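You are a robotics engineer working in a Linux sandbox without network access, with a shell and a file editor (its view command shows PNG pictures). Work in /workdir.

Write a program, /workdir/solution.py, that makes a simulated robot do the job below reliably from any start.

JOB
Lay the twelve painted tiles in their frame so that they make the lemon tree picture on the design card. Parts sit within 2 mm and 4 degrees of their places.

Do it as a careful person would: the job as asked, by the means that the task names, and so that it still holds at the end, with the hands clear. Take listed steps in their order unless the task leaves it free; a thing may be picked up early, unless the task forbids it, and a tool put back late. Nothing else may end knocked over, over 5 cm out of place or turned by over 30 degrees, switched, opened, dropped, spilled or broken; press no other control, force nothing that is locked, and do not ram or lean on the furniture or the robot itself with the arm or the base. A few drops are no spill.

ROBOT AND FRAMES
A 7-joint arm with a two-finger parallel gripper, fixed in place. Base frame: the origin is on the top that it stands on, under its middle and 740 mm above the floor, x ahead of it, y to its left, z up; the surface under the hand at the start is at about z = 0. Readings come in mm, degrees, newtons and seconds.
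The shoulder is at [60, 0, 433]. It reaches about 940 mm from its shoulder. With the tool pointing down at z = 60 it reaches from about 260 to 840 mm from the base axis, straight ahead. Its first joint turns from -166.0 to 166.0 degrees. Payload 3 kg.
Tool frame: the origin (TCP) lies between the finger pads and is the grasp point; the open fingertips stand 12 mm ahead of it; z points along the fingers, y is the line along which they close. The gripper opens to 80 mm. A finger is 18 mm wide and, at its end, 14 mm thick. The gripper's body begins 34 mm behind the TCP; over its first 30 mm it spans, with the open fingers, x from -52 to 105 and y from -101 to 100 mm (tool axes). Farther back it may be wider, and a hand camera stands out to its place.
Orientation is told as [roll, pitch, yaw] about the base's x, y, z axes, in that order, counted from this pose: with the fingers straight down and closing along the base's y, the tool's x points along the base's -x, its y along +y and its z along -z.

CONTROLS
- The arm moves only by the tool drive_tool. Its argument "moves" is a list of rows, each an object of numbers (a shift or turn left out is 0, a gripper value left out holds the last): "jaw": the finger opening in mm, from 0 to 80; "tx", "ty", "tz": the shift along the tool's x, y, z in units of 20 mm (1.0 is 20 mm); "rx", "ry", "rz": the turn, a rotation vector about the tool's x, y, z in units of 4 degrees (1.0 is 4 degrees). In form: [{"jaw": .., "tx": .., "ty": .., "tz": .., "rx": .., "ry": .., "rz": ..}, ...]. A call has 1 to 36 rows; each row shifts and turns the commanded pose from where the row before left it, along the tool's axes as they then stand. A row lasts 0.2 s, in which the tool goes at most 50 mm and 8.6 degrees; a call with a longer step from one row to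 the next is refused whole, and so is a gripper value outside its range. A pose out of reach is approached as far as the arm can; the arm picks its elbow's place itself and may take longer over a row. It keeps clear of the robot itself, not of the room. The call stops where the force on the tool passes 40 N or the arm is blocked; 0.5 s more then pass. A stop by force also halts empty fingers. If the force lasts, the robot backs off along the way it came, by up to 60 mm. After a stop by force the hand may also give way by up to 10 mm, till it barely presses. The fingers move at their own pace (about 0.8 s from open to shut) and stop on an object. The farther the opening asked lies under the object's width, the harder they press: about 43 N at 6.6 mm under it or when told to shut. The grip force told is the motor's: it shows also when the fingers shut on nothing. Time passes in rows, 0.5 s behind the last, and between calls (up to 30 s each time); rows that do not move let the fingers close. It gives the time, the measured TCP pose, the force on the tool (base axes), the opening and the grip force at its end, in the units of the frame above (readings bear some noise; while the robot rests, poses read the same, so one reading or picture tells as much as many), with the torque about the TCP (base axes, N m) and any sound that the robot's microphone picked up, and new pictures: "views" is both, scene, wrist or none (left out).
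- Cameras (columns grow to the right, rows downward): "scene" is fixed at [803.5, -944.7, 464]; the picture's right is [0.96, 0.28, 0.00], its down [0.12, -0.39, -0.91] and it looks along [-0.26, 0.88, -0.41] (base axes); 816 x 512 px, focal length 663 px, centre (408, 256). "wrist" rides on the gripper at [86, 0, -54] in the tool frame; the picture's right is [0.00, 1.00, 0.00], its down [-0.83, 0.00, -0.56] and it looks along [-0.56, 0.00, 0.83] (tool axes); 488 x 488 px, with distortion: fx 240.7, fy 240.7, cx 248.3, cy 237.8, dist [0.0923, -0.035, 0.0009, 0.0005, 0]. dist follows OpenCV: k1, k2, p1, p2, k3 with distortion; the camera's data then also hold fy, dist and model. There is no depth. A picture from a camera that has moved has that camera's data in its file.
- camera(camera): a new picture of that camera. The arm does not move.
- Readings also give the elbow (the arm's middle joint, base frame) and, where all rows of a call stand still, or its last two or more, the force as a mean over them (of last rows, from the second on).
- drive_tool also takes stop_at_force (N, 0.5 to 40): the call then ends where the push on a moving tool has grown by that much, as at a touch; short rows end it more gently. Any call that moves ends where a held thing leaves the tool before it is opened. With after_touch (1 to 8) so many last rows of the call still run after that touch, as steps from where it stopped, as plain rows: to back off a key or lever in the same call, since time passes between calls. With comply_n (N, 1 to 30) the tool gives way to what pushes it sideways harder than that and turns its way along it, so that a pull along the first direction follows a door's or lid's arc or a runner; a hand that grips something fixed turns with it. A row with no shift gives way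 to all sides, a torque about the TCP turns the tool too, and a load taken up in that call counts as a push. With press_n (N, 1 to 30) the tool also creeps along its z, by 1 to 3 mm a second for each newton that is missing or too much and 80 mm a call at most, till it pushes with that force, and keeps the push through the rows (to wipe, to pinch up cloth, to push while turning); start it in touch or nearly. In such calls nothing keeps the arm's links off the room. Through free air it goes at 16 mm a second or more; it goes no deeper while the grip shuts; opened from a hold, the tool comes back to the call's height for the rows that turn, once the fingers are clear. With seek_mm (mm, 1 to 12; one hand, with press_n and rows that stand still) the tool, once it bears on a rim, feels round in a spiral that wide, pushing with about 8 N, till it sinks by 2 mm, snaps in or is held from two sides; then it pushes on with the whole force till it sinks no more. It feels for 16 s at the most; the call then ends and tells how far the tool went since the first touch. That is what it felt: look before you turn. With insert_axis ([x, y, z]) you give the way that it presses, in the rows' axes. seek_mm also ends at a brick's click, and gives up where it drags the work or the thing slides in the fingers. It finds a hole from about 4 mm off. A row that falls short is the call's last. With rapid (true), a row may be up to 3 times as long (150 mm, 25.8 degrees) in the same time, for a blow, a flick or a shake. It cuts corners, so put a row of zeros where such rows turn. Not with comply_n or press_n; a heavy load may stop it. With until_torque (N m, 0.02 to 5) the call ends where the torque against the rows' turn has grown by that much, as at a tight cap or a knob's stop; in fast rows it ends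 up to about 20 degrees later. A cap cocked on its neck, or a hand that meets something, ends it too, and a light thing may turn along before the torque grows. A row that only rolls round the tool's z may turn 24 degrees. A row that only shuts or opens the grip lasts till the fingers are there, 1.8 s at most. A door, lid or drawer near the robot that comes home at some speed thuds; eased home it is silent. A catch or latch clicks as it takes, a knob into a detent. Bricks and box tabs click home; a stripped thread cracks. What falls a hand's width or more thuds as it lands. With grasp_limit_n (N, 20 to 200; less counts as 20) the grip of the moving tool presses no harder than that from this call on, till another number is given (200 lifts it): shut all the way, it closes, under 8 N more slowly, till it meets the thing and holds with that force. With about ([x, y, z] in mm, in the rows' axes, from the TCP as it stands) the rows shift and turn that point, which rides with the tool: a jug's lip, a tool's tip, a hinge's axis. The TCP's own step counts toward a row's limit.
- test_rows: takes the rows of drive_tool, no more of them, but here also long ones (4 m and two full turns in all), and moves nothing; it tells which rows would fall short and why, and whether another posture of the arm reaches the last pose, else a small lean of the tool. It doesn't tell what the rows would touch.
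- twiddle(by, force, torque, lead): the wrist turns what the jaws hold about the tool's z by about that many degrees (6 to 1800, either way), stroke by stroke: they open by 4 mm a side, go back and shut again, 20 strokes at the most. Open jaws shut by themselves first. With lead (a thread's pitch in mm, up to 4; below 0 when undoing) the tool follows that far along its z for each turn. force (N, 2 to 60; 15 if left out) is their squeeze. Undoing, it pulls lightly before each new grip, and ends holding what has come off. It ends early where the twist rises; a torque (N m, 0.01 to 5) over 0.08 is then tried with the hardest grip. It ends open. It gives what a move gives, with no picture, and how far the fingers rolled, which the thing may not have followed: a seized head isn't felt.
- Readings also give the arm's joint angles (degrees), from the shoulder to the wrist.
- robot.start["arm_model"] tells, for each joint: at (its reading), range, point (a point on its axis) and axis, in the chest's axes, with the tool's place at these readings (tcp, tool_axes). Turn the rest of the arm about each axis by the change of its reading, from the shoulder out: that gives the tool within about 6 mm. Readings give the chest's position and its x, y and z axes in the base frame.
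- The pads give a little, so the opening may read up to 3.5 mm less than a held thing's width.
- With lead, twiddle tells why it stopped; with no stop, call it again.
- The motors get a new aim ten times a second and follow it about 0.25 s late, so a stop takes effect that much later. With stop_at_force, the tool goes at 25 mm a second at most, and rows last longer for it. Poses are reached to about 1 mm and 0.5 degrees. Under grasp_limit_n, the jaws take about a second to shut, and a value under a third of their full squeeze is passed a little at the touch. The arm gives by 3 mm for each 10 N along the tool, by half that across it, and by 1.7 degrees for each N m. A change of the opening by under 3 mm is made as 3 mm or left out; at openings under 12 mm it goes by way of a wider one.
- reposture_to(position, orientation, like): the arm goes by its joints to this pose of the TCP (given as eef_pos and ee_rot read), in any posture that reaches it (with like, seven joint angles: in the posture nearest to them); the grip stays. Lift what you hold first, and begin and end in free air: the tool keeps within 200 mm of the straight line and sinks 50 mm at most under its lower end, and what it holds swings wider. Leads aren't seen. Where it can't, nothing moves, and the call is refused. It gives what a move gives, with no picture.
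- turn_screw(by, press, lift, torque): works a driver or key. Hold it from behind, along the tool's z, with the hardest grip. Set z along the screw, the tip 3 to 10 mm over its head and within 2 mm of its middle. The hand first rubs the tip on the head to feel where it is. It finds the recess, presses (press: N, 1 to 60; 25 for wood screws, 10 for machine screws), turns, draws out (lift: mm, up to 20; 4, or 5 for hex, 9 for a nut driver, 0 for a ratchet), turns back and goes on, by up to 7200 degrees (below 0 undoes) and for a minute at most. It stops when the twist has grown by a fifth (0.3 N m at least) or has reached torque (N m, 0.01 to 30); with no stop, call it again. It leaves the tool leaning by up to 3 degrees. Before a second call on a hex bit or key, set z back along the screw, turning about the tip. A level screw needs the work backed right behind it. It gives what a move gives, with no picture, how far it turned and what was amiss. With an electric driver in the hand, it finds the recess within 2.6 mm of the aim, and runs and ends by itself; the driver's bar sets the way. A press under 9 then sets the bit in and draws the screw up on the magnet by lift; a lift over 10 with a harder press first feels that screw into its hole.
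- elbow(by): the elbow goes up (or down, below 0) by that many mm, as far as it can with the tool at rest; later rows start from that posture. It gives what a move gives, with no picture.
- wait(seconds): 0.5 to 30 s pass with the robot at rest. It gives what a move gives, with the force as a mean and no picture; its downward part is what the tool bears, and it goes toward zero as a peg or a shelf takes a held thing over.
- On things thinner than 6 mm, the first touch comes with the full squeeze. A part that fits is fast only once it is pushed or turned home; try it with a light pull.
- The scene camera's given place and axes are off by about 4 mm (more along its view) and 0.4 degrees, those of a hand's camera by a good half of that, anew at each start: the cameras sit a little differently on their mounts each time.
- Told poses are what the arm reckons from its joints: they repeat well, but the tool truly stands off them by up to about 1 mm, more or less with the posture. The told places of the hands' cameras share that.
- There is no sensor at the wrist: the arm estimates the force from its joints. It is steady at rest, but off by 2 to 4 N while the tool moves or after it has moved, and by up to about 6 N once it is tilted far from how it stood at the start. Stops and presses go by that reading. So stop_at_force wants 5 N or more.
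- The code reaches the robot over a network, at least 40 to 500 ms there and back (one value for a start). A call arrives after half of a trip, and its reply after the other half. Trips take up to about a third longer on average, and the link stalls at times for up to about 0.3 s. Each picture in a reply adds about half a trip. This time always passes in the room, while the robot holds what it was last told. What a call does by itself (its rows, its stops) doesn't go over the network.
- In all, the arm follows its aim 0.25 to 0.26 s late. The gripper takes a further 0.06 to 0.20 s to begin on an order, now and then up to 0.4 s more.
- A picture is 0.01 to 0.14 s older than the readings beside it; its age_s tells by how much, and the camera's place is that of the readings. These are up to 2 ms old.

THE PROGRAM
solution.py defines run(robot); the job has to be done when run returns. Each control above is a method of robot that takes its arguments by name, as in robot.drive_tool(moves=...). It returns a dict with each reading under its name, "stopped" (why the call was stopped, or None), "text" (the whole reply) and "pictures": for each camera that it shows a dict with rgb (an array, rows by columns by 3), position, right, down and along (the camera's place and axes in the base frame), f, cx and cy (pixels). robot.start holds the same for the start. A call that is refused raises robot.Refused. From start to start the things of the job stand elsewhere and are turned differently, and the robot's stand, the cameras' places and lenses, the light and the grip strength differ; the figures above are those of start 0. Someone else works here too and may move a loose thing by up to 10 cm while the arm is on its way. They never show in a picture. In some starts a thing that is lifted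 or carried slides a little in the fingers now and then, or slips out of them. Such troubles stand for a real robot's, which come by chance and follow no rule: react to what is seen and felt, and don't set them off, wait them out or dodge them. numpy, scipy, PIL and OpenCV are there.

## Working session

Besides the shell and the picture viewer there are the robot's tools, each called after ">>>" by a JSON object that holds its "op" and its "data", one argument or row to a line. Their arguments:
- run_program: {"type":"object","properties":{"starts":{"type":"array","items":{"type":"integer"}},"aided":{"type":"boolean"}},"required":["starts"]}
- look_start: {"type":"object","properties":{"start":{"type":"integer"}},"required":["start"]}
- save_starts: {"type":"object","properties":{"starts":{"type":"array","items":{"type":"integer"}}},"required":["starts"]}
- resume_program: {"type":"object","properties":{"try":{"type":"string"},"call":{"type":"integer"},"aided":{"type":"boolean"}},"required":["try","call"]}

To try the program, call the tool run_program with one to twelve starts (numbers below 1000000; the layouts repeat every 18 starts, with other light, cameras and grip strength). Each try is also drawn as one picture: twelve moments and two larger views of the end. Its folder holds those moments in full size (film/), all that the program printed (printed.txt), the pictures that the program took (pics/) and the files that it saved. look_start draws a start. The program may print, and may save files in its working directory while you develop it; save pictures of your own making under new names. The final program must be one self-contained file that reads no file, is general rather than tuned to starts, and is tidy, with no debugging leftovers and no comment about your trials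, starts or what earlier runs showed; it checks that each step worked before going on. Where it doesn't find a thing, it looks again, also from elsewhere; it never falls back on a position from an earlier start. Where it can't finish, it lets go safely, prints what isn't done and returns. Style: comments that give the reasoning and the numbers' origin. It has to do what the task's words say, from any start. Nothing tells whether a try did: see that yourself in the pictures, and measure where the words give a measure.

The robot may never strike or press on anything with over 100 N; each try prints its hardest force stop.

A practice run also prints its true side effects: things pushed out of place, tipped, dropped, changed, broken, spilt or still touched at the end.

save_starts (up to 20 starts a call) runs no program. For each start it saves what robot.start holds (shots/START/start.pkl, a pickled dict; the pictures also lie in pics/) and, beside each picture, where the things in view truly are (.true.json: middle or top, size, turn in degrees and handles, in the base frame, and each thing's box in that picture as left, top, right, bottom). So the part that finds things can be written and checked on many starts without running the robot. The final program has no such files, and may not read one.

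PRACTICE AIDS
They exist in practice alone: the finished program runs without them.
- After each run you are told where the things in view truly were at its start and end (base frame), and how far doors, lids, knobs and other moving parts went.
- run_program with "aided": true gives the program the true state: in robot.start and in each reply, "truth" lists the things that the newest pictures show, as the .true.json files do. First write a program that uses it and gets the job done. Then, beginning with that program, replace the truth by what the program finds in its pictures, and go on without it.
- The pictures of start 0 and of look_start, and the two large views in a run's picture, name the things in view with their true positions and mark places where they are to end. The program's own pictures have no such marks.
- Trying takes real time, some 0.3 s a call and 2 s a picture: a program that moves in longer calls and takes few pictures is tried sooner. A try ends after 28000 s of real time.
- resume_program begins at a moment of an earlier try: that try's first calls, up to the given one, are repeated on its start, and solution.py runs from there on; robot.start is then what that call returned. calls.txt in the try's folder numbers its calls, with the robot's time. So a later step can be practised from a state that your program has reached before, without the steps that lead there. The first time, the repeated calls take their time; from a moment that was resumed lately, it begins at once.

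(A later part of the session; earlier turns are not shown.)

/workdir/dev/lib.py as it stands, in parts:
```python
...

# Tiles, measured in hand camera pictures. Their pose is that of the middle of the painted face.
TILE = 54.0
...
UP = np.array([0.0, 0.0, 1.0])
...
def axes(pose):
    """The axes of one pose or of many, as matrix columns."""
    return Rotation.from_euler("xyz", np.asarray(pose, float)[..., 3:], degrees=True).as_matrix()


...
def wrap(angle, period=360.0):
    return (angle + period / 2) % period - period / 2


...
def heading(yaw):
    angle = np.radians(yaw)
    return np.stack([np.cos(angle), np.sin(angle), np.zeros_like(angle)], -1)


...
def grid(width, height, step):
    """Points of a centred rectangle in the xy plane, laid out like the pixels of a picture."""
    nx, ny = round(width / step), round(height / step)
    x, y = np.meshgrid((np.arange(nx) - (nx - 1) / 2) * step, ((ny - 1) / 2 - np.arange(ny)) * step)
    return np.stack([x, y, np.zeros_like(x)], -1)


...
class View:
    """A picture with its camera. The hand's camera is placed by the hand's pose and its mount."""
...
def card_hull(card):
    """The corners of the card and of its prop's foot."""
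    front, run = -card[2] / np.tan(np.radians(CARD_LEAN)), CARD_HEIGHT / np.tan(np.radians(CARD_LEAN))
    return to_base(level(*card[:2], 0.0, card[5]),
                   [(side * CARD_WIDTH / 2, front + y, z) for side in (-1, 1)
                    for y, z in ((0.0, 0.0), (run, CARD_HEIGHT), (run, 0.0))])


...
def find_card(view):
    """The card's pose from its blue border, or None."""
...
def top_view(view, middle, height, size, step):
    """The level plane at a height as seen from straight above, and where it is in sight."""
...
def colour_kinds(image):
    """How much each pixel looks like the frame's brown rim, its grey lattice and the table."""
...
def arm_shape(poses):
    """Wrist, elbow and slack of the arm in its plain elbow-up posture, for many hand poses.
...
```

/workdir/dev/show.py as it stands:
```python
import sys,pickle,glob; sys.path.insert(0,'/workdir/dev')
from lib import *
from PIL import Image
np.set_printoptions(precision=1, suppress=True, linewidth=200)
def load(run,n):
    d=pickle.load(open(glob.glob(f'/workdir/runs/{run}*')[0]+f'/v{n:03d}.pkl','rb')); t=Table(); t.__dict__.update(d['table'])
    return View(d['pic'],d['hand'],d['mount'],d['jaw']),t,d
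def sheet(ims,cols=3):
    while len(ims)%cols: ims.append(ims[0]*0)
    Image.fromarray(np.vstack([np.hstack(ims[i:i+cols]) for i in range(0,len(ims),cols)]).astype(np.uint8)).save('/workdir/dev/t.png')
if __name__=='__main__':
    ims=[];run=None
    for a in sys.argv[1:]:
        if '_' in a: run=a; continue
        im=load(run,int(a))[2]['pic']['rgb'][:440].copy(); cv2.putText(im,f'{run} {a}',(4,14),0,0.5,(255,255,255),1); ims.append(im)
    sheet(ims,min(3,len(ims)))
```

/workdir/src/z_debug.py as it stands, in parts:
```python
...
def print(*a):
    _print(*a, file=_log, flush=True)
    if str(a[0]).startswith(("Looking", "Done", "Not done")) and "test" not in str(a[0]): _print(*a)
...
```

View /workdir/dev/t.png

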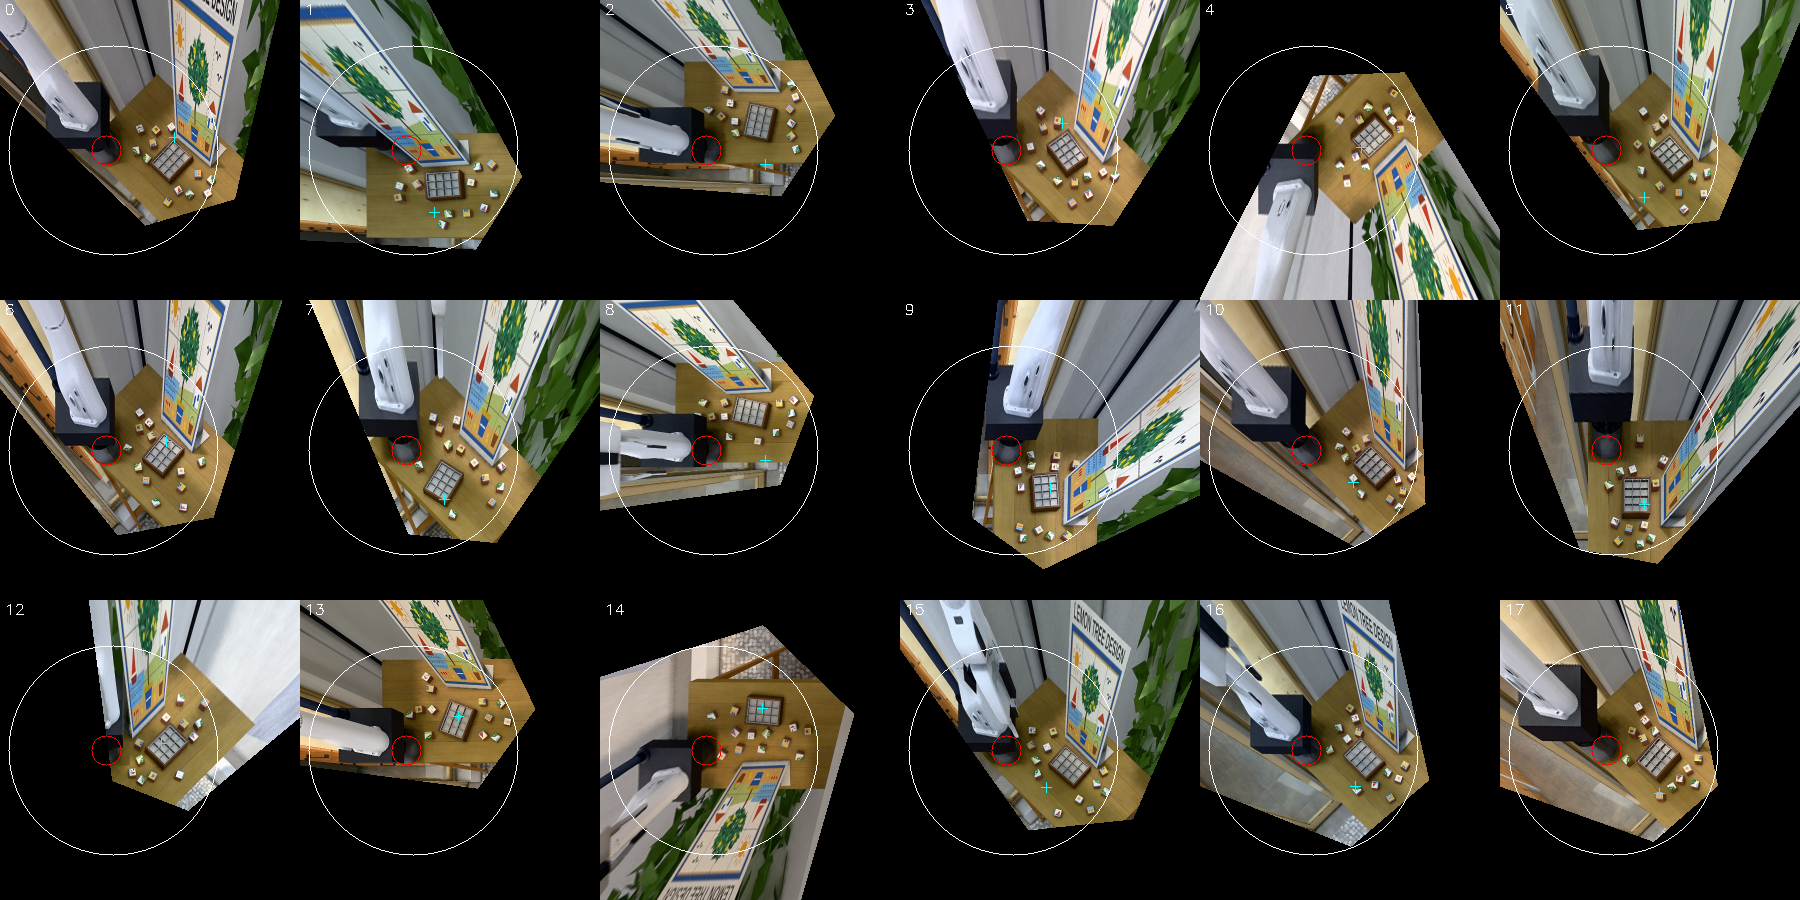

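```bash
cd /workdir/dev; cat > t_k.py <<'EOF'
from show import *
import json
ims=[]; walls={}
for s in range(18):
    st=pickle.load(open(f'/workdir/shots/{s}/start.pkl','rb'))
    v=View(st['pictures']['scene'])
    step=4.0; N=400
    im,seen=top_view(v,(300,0),0.0,N*step,step)
    tr=[t for f in glob.glob(f'/workdir/shots/{s}/pics/*scene*.true.json') for t in (lambda d: d if isinstance(d,list) else d.get('things',d))(json.load(open(f)))]
    if s==0: print(tr[0])
    card=find_card(v)
    wood=((colour_kinds(im)[...,2]>0.5)&seen).astype(np.uint8)
    wood=cv2.morphologyEx(wood,cv2.MORPH_OPEN,np.ones((5,5),np.uint8))
    n,lab,stt,_=cv2.connectedComponentsWithStats(wood); big=lab==(1+stt[1:,4].argmax())
    P=(grid(N*step,N*step,step)+(300,0,0))[big]
    things=np.array([t['middle'] for t in tr if 'tile' in t['name']])
    im=(im*seen[...,None]).astype(np.uint8).copy()
    def px(p): return (int((p[0]-300)/step+N/2), int(N/2-p[1]/step))
    th=45*round(card[5]/45)
    out=[]
    for k in range(4):
        d=heading(np.array(th+90.0*k)); e=np.percentile(P@d,99.7)
        t=np.cross(UP,d); cv2.line(im,px(d*e+t*2000),px(d*e-t*2000),(255,0,255),1)
        out.append((int(wrap(th+90*k)),int(e),int(e-(things@d).max()),int(e-(card_hull(card)@d).max())))
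    print(s,out); walls[s]=out
    cv2.circle(im,px((0,0)),30,(255,0,0),1)
    cv2.putText(im,str(s),(4,14),0,0.5,(255,255,255),1)
    ims.append(cv2.resize(im,(300,300),interpolation=cv2.INTER_AREA))
sheet(ims,6); pickle.dump(walls,open('walls.pkl','wb'))
EOF
python3 t_k.py; python3 -c "
import pickle;print(pickle.load(open('/workdir/shots/0/start.pkl','rb'))['arm_model'])" | cut -c1-1500
```

```text
{'name': 'tile frame', 'centre': [534.0, -112.0, 10.0], 'size': [266.0, 208.0, 20.0], 'yaw': 46.0, 'tilt': 0, 'foot_top_z': [0.0, 20.0], 'box': [282, 247, 507, 358]}
{'at': [11.91, -0.38, 0.04, 136.79, 0.04, 43.54, 12.04], 'range': [[-164.0, 164.0], [-99.0, 99.0], [-164.0, 164.0], [6.0, 174.0], [-164.0, 164.0], [-33.0, 179.0], [-209.0, 119.0]], 'point': [[60.0, 0.0, 0.0], [60.0, 0.0, 0.0], [57.9, -0.4, 316.0], [138.6, 16.6, 316.6], [456.1, 83.9, 95.4], [456.1, 83.9, 95.4], [542.3, 102.1, -11.5]], 'axis': [[0.0, 0.0, 1.0], [-0.2064, 0.9785, 0.0], [-0.0066, -0.0014, 1.0], [-0.2071, 0.9783, 0.0], [0.6746, 0.1428, -0.7242], [-0.2065, 0.9784, 0.0005], [0.0008, 0.0007, -1.0]], 'slides': [False, False, False, False, False, False, False], 'tcp': [542.4, 102.2, -111.5], 'tool_axes': [[-1.0, 0.0021, -0.0008], [0.0021, 1.0, 0.0007], [0.0008, 0.0007, -1.0]]}Traceback (most recent call last):
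  File "/workdir/dev/t_k.py", line 16, in <module>
    things=np.array([t['middle'] for t in tr if 'tile' in t['name']])
                     ~^^^^^^^^^^
KeyError: 'middle'
```

View /workdir/dev/t.png

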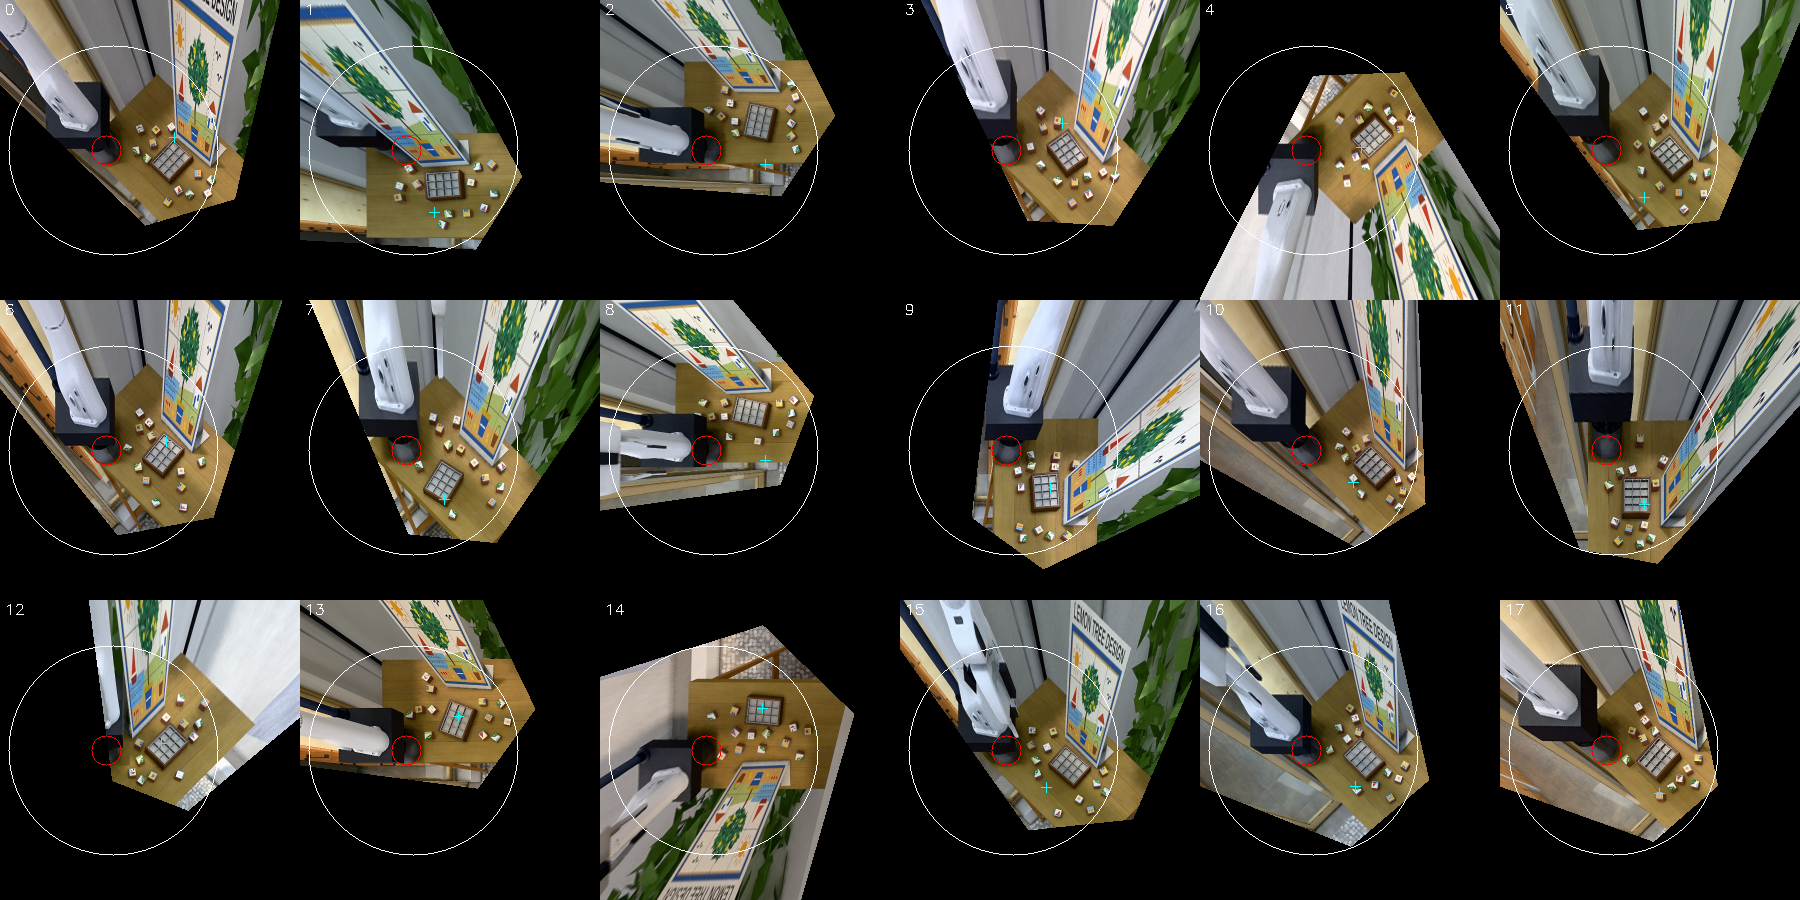

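```bash
cd /workdir/dev; sed -i "s/t\['middle'\]/t['centre']/" t_k.py; python3 t_k.py | tail -18
```

```text
0 [(-45, 978, 152, 281), (45, 718, 231, 87), (135, 217, 324, 544), (-135, 138, 190, 590)]
1 [(0, 898, 176, 371), (90, 126, 270, 113), (-180, 465, 464, 623), (-90, 713, 109, 549)]
2 [(0, 1002, 274, 405), (90, 710, 202, 98), (-180, 170, 207, 404), (-90, 153, 153, 608)]
3 [(-45, 1009, 249, 370), (45, 709, 263, 64), (135, 197, 188, 464), (-135, 172, 229, 633)]
4 [(-135, 166, 226, 434), (-45, 707, 289, 66), (45, 970, 152, 338), (135, 233, 245, 711)]
5 [(-45, 1004, 186, 393), (45, 712, 239, 68), (135, 175, 204, 410), (-135, 223, 289, 672)]
6 [(-45, 958, 183, 442), (45, 721, 269, 101), (135, 246, 265, 395), (-135, 121, 99, 572)]
7 [(-45, 1012, 222, 426), (45, 616, 197, 90), (135, 243, 254, 467), (-135, 362, 249, 730)]
8 [(0, 838, 134, 317), (90, 698, 304, 75), (-180, 238, 173, 391), (-90, 141, 212, 594)]
9 [(-90, 798, 82, 187), (0, 726, 204, 126), (90, 242, 321, 490), (-180, 105, 186, 547)]
10 [(-45, 958, 109, 277), (45, 684, 257, 77), (135, 701, 840, 1017), (-135, 101, 149, 543)]
11 [(-90, 798, 15, 161), (0, 678, 254, 113), (90, 778, 780, 1054), (-180, 206, 221, 616)]
12 [(45, 970, 197, 410), (135, 110, 265, 53), (-135, 113, 121, 312), (-45, 695, 134, 597)]
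13 [(0, 1002, 180, 298), (90, 722, 158, 77), (-180, 190, 247, 524), (-90, 105, 196, 574)]
14 [(-180, 137, 230, 462), (-90, 306, 303, 104), (0, 1082, 243, 391), (90, 666, 318, 700)]
15 [(-45, 1069, 246, 446), (45, 653, 227, 99), (135, 166, 219, 428), (-135, 254, 193, 655)]
16 [(-45, 851, 98, 302), (45, 692, 216, 39), (135, 231, 258, 411), (-135, 135, 198, 613)]
17 [(-45, 823, 100, 275), (45, 622, 164, -21), (135, 735, 747, 901), (-135, 302, 347, 732)]
```

View /workdir/dev/t.png

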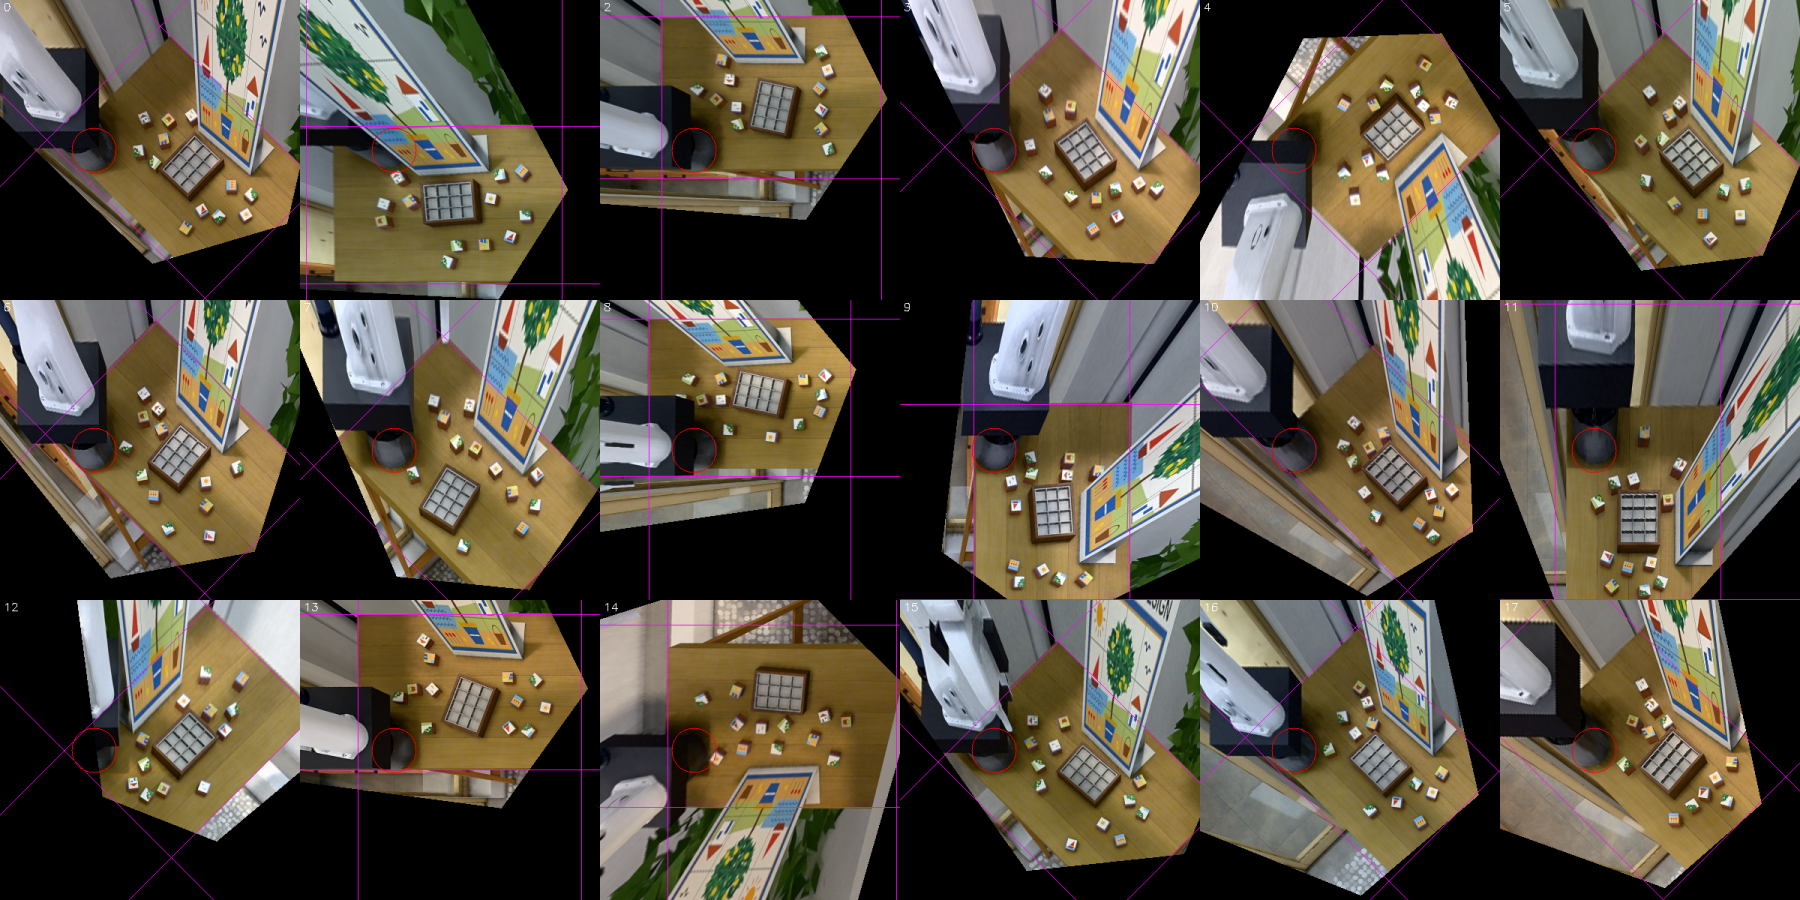

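```bash
cd /workdir/dev; cat > t_l.py <<'EOF'
from show import *
ims=[]
for n in (1,2,3,4):
    v,t,d=load('029_start29',n); ims.append(d['pic']['rgb'][:440,:440].copy())
for n,z in ((2,0.),(2,-740.),(1,-740.),(3,-740.)):
    v,t,d=load('029_start29',n)
    step=4.0;N=440
    im,seen=top_view(v,(400,100),z,N*step,step); im=(im*seen[...,None]).astype(np.uint8).copy()
    for y in range(-200,801,100):
        r=int(N/2-(y-100)/step); cv2.line(im,(0,r),(N,r),(255,0,255),1) if y%200==0 else None; cv2.putText(im,str(y),(2,r),0,0.35,(255,255,0),1)
    for x in range(0,1300,200):
        c=int(N/2+(x-400)/step); cv2.putText(im,'|'+str(x),(c,430),0,0.35,(255,255,0),1)
    ims.append(im)
sheet(ims,4)
EOF
python3 t_l.py; grep STOP ../runs/029_start29/log.txt | cut -c20-200 | awk 'NR%3==0'
```

```text
 row 11: the arm was blocked (forearm on something outside); the  [416.3 134.3 374.5   0.    0.1 -30.4] [1.1, -0.6, -0.8]
 row 12: the force on the tool passed its limit at 49 N (the read [407.6 151.9 374.8   0.2   0.5 -22.4] [1.7, -3.4, 0.8]
 row 12: the force on the tool passed its limit at 52 N (the read [408.7 152.4 373.5   0.7   0.9 -22.3] [0.5, -2.6, 0.6]
 row 12: the force on the tool passed its limit at 52 N (the read [409.2 152.9 374.7   1.    0.8 -23. ] [1.8, -1.9, 1.7]
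 row 12: the force on the tool passed its limit at 50 N (the read [409.2 152.5 374.6   0.6   0.8 -22.3] [1.9, -0.9, 1.0]
 row 12: the force on the tool passed its limit at 54 N (the read [409.5 152.6 374.9   0.9   0.8 -22.2] [1.4, -2.5, 0.7]
 row 12: the force on the tool passed its limit at 46 N (the read [408.3 152.4 374.9   0.7   0.8 -22.3] [1.3, -0.8, 1.0]
 row 12: the force on the tool passed its limit at 50 N (the read [408.2 152.7 374.3   0.7   1.1 -22.1] [1.5, -2.8, 0.1]
 row 12: the force on the tool passed its limit at 55 N (the read [409.9 152.7 375.1   0.8   1.1 -22.6] [1.7, -1.9, 2.4]
 row 12: the force on the tool passed its limit at 53 N (the read [409.3 152.7 376.1   1.    0.8 -22.4] [2.8, -3.6, 1.5]
 row 12: the force on the tool passed its limit at 49 N (the read [408.6 152.4 375.1   0.6   0.9 -22.4] [1.8, -3.4, 0.3]
 row 12: the force on the tool passed its limit at 60 N (the read [409.8 153.2 375.    1.1   1.6 -22.6] [2.1, -1.7, 0.4]
 row 12: the force on the tool passed its limit at 59 N (the read [408.8 152.6 374.5   0.9   1.5 -22.2] [1.7, -2.3, 0.9]
```

View /workdir/dev/t.png

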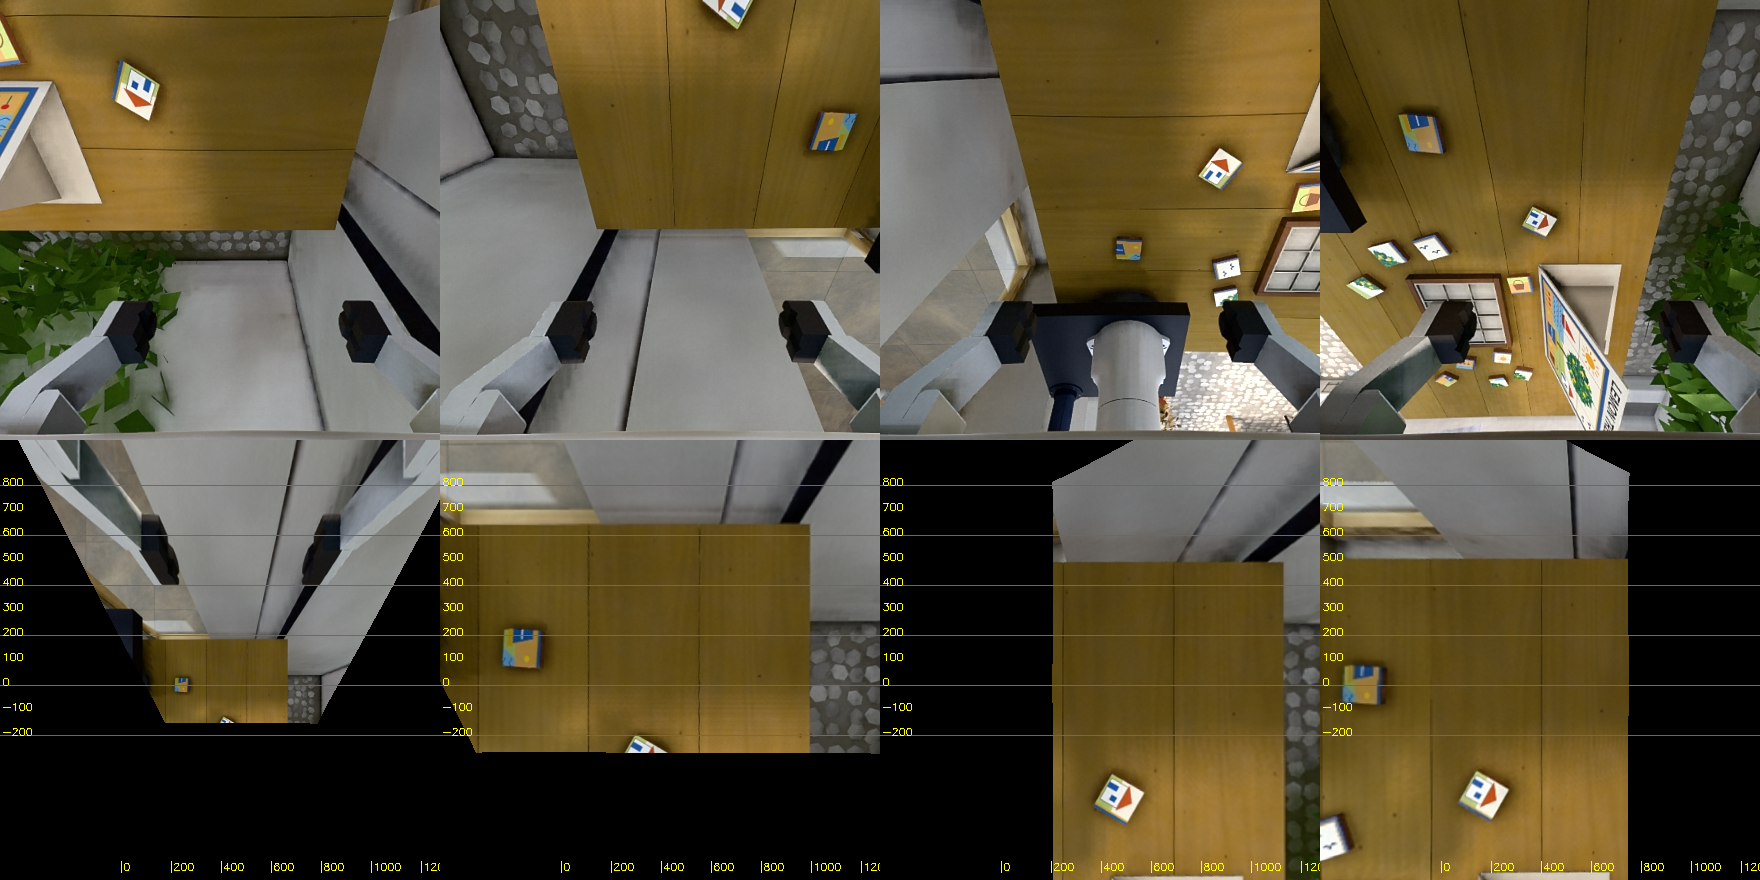

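```bash
cd /workdir/dev; sed -n '/^def find_card/,/^# ----/p' ../src/b_vision.py; cat > t_m.py <<'EOF'
from show import *
walls=pickle.load(open('walls.pkl','rb'))
end={0:(135,217),1:(180,310),2:(180,170),3:(135,197),4:(-135,166),5:(135,175),6:(135,246),7:(135,243),8:(180,238),9:(90,242),10:(135,130),11:(90,180),12:(-135,113),13:(180,190),14:(180,137),15:(135,166),16:(135,231),17:(135,200)}
D=heading(np.arange(0,360,15.))
for r in sorted(glob.glob('/workdir/runs/0*_start*')):
    fs=sorted(glob.glob(r+'/v*.pkl'))
    if len(fs)<30 or r[-11:-8]=='029': continue
    s=int(r.split('start')[-1])%18
    H=[];cards=[];out=[]
    for f in fs:
        d=pickle.load(open(f,'rb')); H.append(d['hand']); t=d['table']
        if t['faces'] is not None: cards.append(t['card'])
    H=np.array(H); 
    g=np.array([p[:2] for p in t.get('ground',[])]+[p[:2] for p in card_hull(t['card'])]+[(60,0)])
    lim=(g@D[:,:2].T).max(0)
    wrist,elbow,_=arm_shape(H); fr=axes(H)
    balls=np.stack([H[:,:3]+b*fr[:,:,2] for b in (100,145,190,235)]+[wrist+k*(elbow-wrist) for k in (0,.2,.4,.6,.8,1)],1); rad=np.array([110,48,55,55,85,105,105,90,90,60])
    need=((balls@D.T-lim).max(-1)+rad)
    a,e=end[s]; w=(e+75-balls@heading(np.array(float(a)))-rad)
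    print(r[14:],len(H),'card drift',np.ptp(np.array(cards)[:,:2],axis=0).max().round(),'need',np.sort(need.max(1))[-3:].round(),need.max(0).argmax(),'wall',w.min().round(),w.min(0).argmin(),'hull-wall',(e+75-(g@heading(np.array(float(a)))[:2]).max()).round())
EOF
python3 t_m.py; du -sh /workdir/runs; df -h /workdir | tail -1
```

```text
def find_card(view):
    """The card's pose from its blue border, or None."""
    red, green, blue = np.moveaxis(blur(view.rgb, 0.7), -1, 0)
    mask = ((blue > 1.5 * red + 10) & (blue > 1.15 * green) & (view.open > 0)).astype(np.uint8)
    distance = cv2.distanceTransform(1 - mask, cv2.DIST_L2, 5)
    ring, _ = outline(COLUMNS * CARD_CELL - CARD_BORDER, ROWS * CARD_CELL - CARD_BORDER, 20.0)

    def off_blue(pose):
        pixels, seen = view.sample(to_base(pose, ring)[None], distance)
        return np.where(seen, pixels * view.coarseness(pose), 15.0)[0]

    # Try the card at all distances and turns behind each of the largest blue patches.
    boxes = cv2.connectedComponentsWithStats(cv2.dilate(mask, np.ones((5, 5), np.uint8)))[2][1:]
    guesses = []
    for left, top, width, height, _ in sorted(boxes, key=lambda box: -box[2] * box[3])[:3]:
        ray = view.ray((left + width / 2, top + height / 2))
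        facing = np.degrees(np.arctan2(ray[1], ray[0])) - 90
        for far, turn in itertools.product(np.geomspace(200, 2500, 48), range(-70, 71, 14)):
            guesses.append(card_pose(*(view.origin + far * ray)[:2], facing + turn))
    guesses.sort(key=lambda pose: np.minimum(off_blue(pose), 30.0).mean())
    best, best_share = None, 0.3    # the arm or the picture's edge may hide half of the border
    for guess in guesses[:6]:
        rough = fit(lambda p: off_blue(p) / 4.0, guess, (60, 60, 8, 0, 0, 20), rounds=25, step=0.5)
        pose, share = fit_card(view, rough, (30, 30, 8, 1, 0.5, 10))
        if share > best_share and abs(pose[2] - CARD_MIDDLE_Z) < 30:
            best, best_share = pose, share
    return best


# ---------------------------------------------------------------------------------------------
008_start0 142 card drift 0.0 need [ 79.  84. 146.] 0 wall 210.0 5 hull-wall 334.0
010_start0 131 card drift 0.0 need [119. 132. 135.] 9 wall 239.0 8 hull-wall 334.0
014_start0 47 card drift 0.0 need [ 87. 118. 127.] 9 wall 241.0 8 hull-wall 334.0
015_start1 46 card drift 0.0 need [ 89. 154. 205.] 9 wall 214.0 0 hull-wall 350.0
015_start2 54 card drift 0.0 need [136. 141. 166.] 0 wall 175.0 9 hull-wall 243.0
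015_start3 75 card drift 0.0 need [157. 258. 284.] 0 wall 125.0 9 hull-wall 234.0
015_start4 68 card drift 0.0 need [127. 259. 266.] 9 wall 45.0 9 hull-wall 264.0
015_start5 48 card drift 0.0 need [ 89. 109. 114.] 9 wall 171.0 0 hull-wall 250.0
015_start6 99 card drift 0.0 need [236. 270. 399.] 0 wall 109.0 9 hull-wall 306.0
016_start7 112 card drift 0.0 need [127. 141. 206.] 9 wall 122.0 9 hull-wall 295.0
016_start8 109 card drift 0.0 need [325. 325. 339.] 0 wall 77.0 0 hull-wall 219.0
017_start10 84 card drift 0.0 need [129. 138. 139.] 9 wall 110.0 9 hull-wall 247.0
017_start11 103 card drift 0.0 need [160. 254. 268.] 0 wall 139.0 9 hull-wall 228.0
017_start9 109 card drift 0.0 need [275. 292. 300.] 0 wall 118.0 9 hull-wall 317.0
018_start12 55 card drift 0.0 need [105. 148. 149.] 9 wall 54.0 0 hull-wall 157.0
018_start13 59 card drift 0.0 need [ 79.  81. 134.] 9 wall 229.0 8 hull-wall 297.0
018_start14 45 card drift 0.0 need [ 74.  76. 142.] 9 wall 131.0 9 hull-wall 269.0
018_start15 47 card drift 0.0 need [ 60.  82. 150.] 9 wall 153.0 9 hull-wall 257.0
018_start16 45 card drift 0.0 need [ 83. 138. 277.] 9 wall 105.0 9 hull-wall 306.0
018_start17 43 card drift 0.0 need [83. 83. 83.] 0 wall 177.0 0 hull-wall 253.0
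019_start18 244 card drift 0.0 need [263. 277. 278.] 0 wall 146.0 0 hull-wall 334.0
020_start18 173 card drift 0.0 need [199. 239. 240.] 0 wall 191.0 9 hull-wall 334.0
020_start19 68 card drift 0.0 need [ 89. 183. 213.] 9 wall 244.0 9 hull-wall 349.0
021_start18 78 card drift 0.0 need [126. 133. 303.] 0 wall 156.0 9 hull-wall 334.0
021_start21 55 card drift 0.0 need [ 82.  94. 124.] 9 wall 152.0 0 hull-wall 234.0
027_start20 65 card drift 0.0 need [100. 140. 165.] 0 wall 171.0 0 hull-wall 243.0
027_start22 35 card drift 0.0 need [125. 130. 134.] 9 wall 154.0 9 hull-wall 262.0
027_start23 71 card drift 0.0 need [128. 134. 135.] 9 wall 161.0 9 hull-wall 249.0
027_start24 107 card drift 0.0 need [166. 166. 254.] 9 wall 180.0 9 hull-wall 306.0
028_start22 70 card drift 0.0 need [ 97. 131. 135.] 9 wall 153.0 9 hull-wall 267.0
028_start23 76 card drift 0.0 need [ 76.  80. 110.] 9 wall 169.0 0 hull-wall 249.0
028_start24 82 card drift 0.0 need [132. 135. 149.] 9 wall 216.0 9 hull-wall 306.0
028_start25 65 card drift 0.0 need [137. 193. 204.] 9 wall 124.0 9 hull-wall 292.0
028_start26 80 card drift 0.0 need [133. 256. 276.] 0 wall 156.0 0 hull-wall 218.0
028_start27 75 card drift 0.0 need [102. 136. 138.] 9 wall 185.0 9 hull-wall 317.0
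6.2G	/workdir/runs
/dev/vda        252G  7.9G   74G  10% /
```

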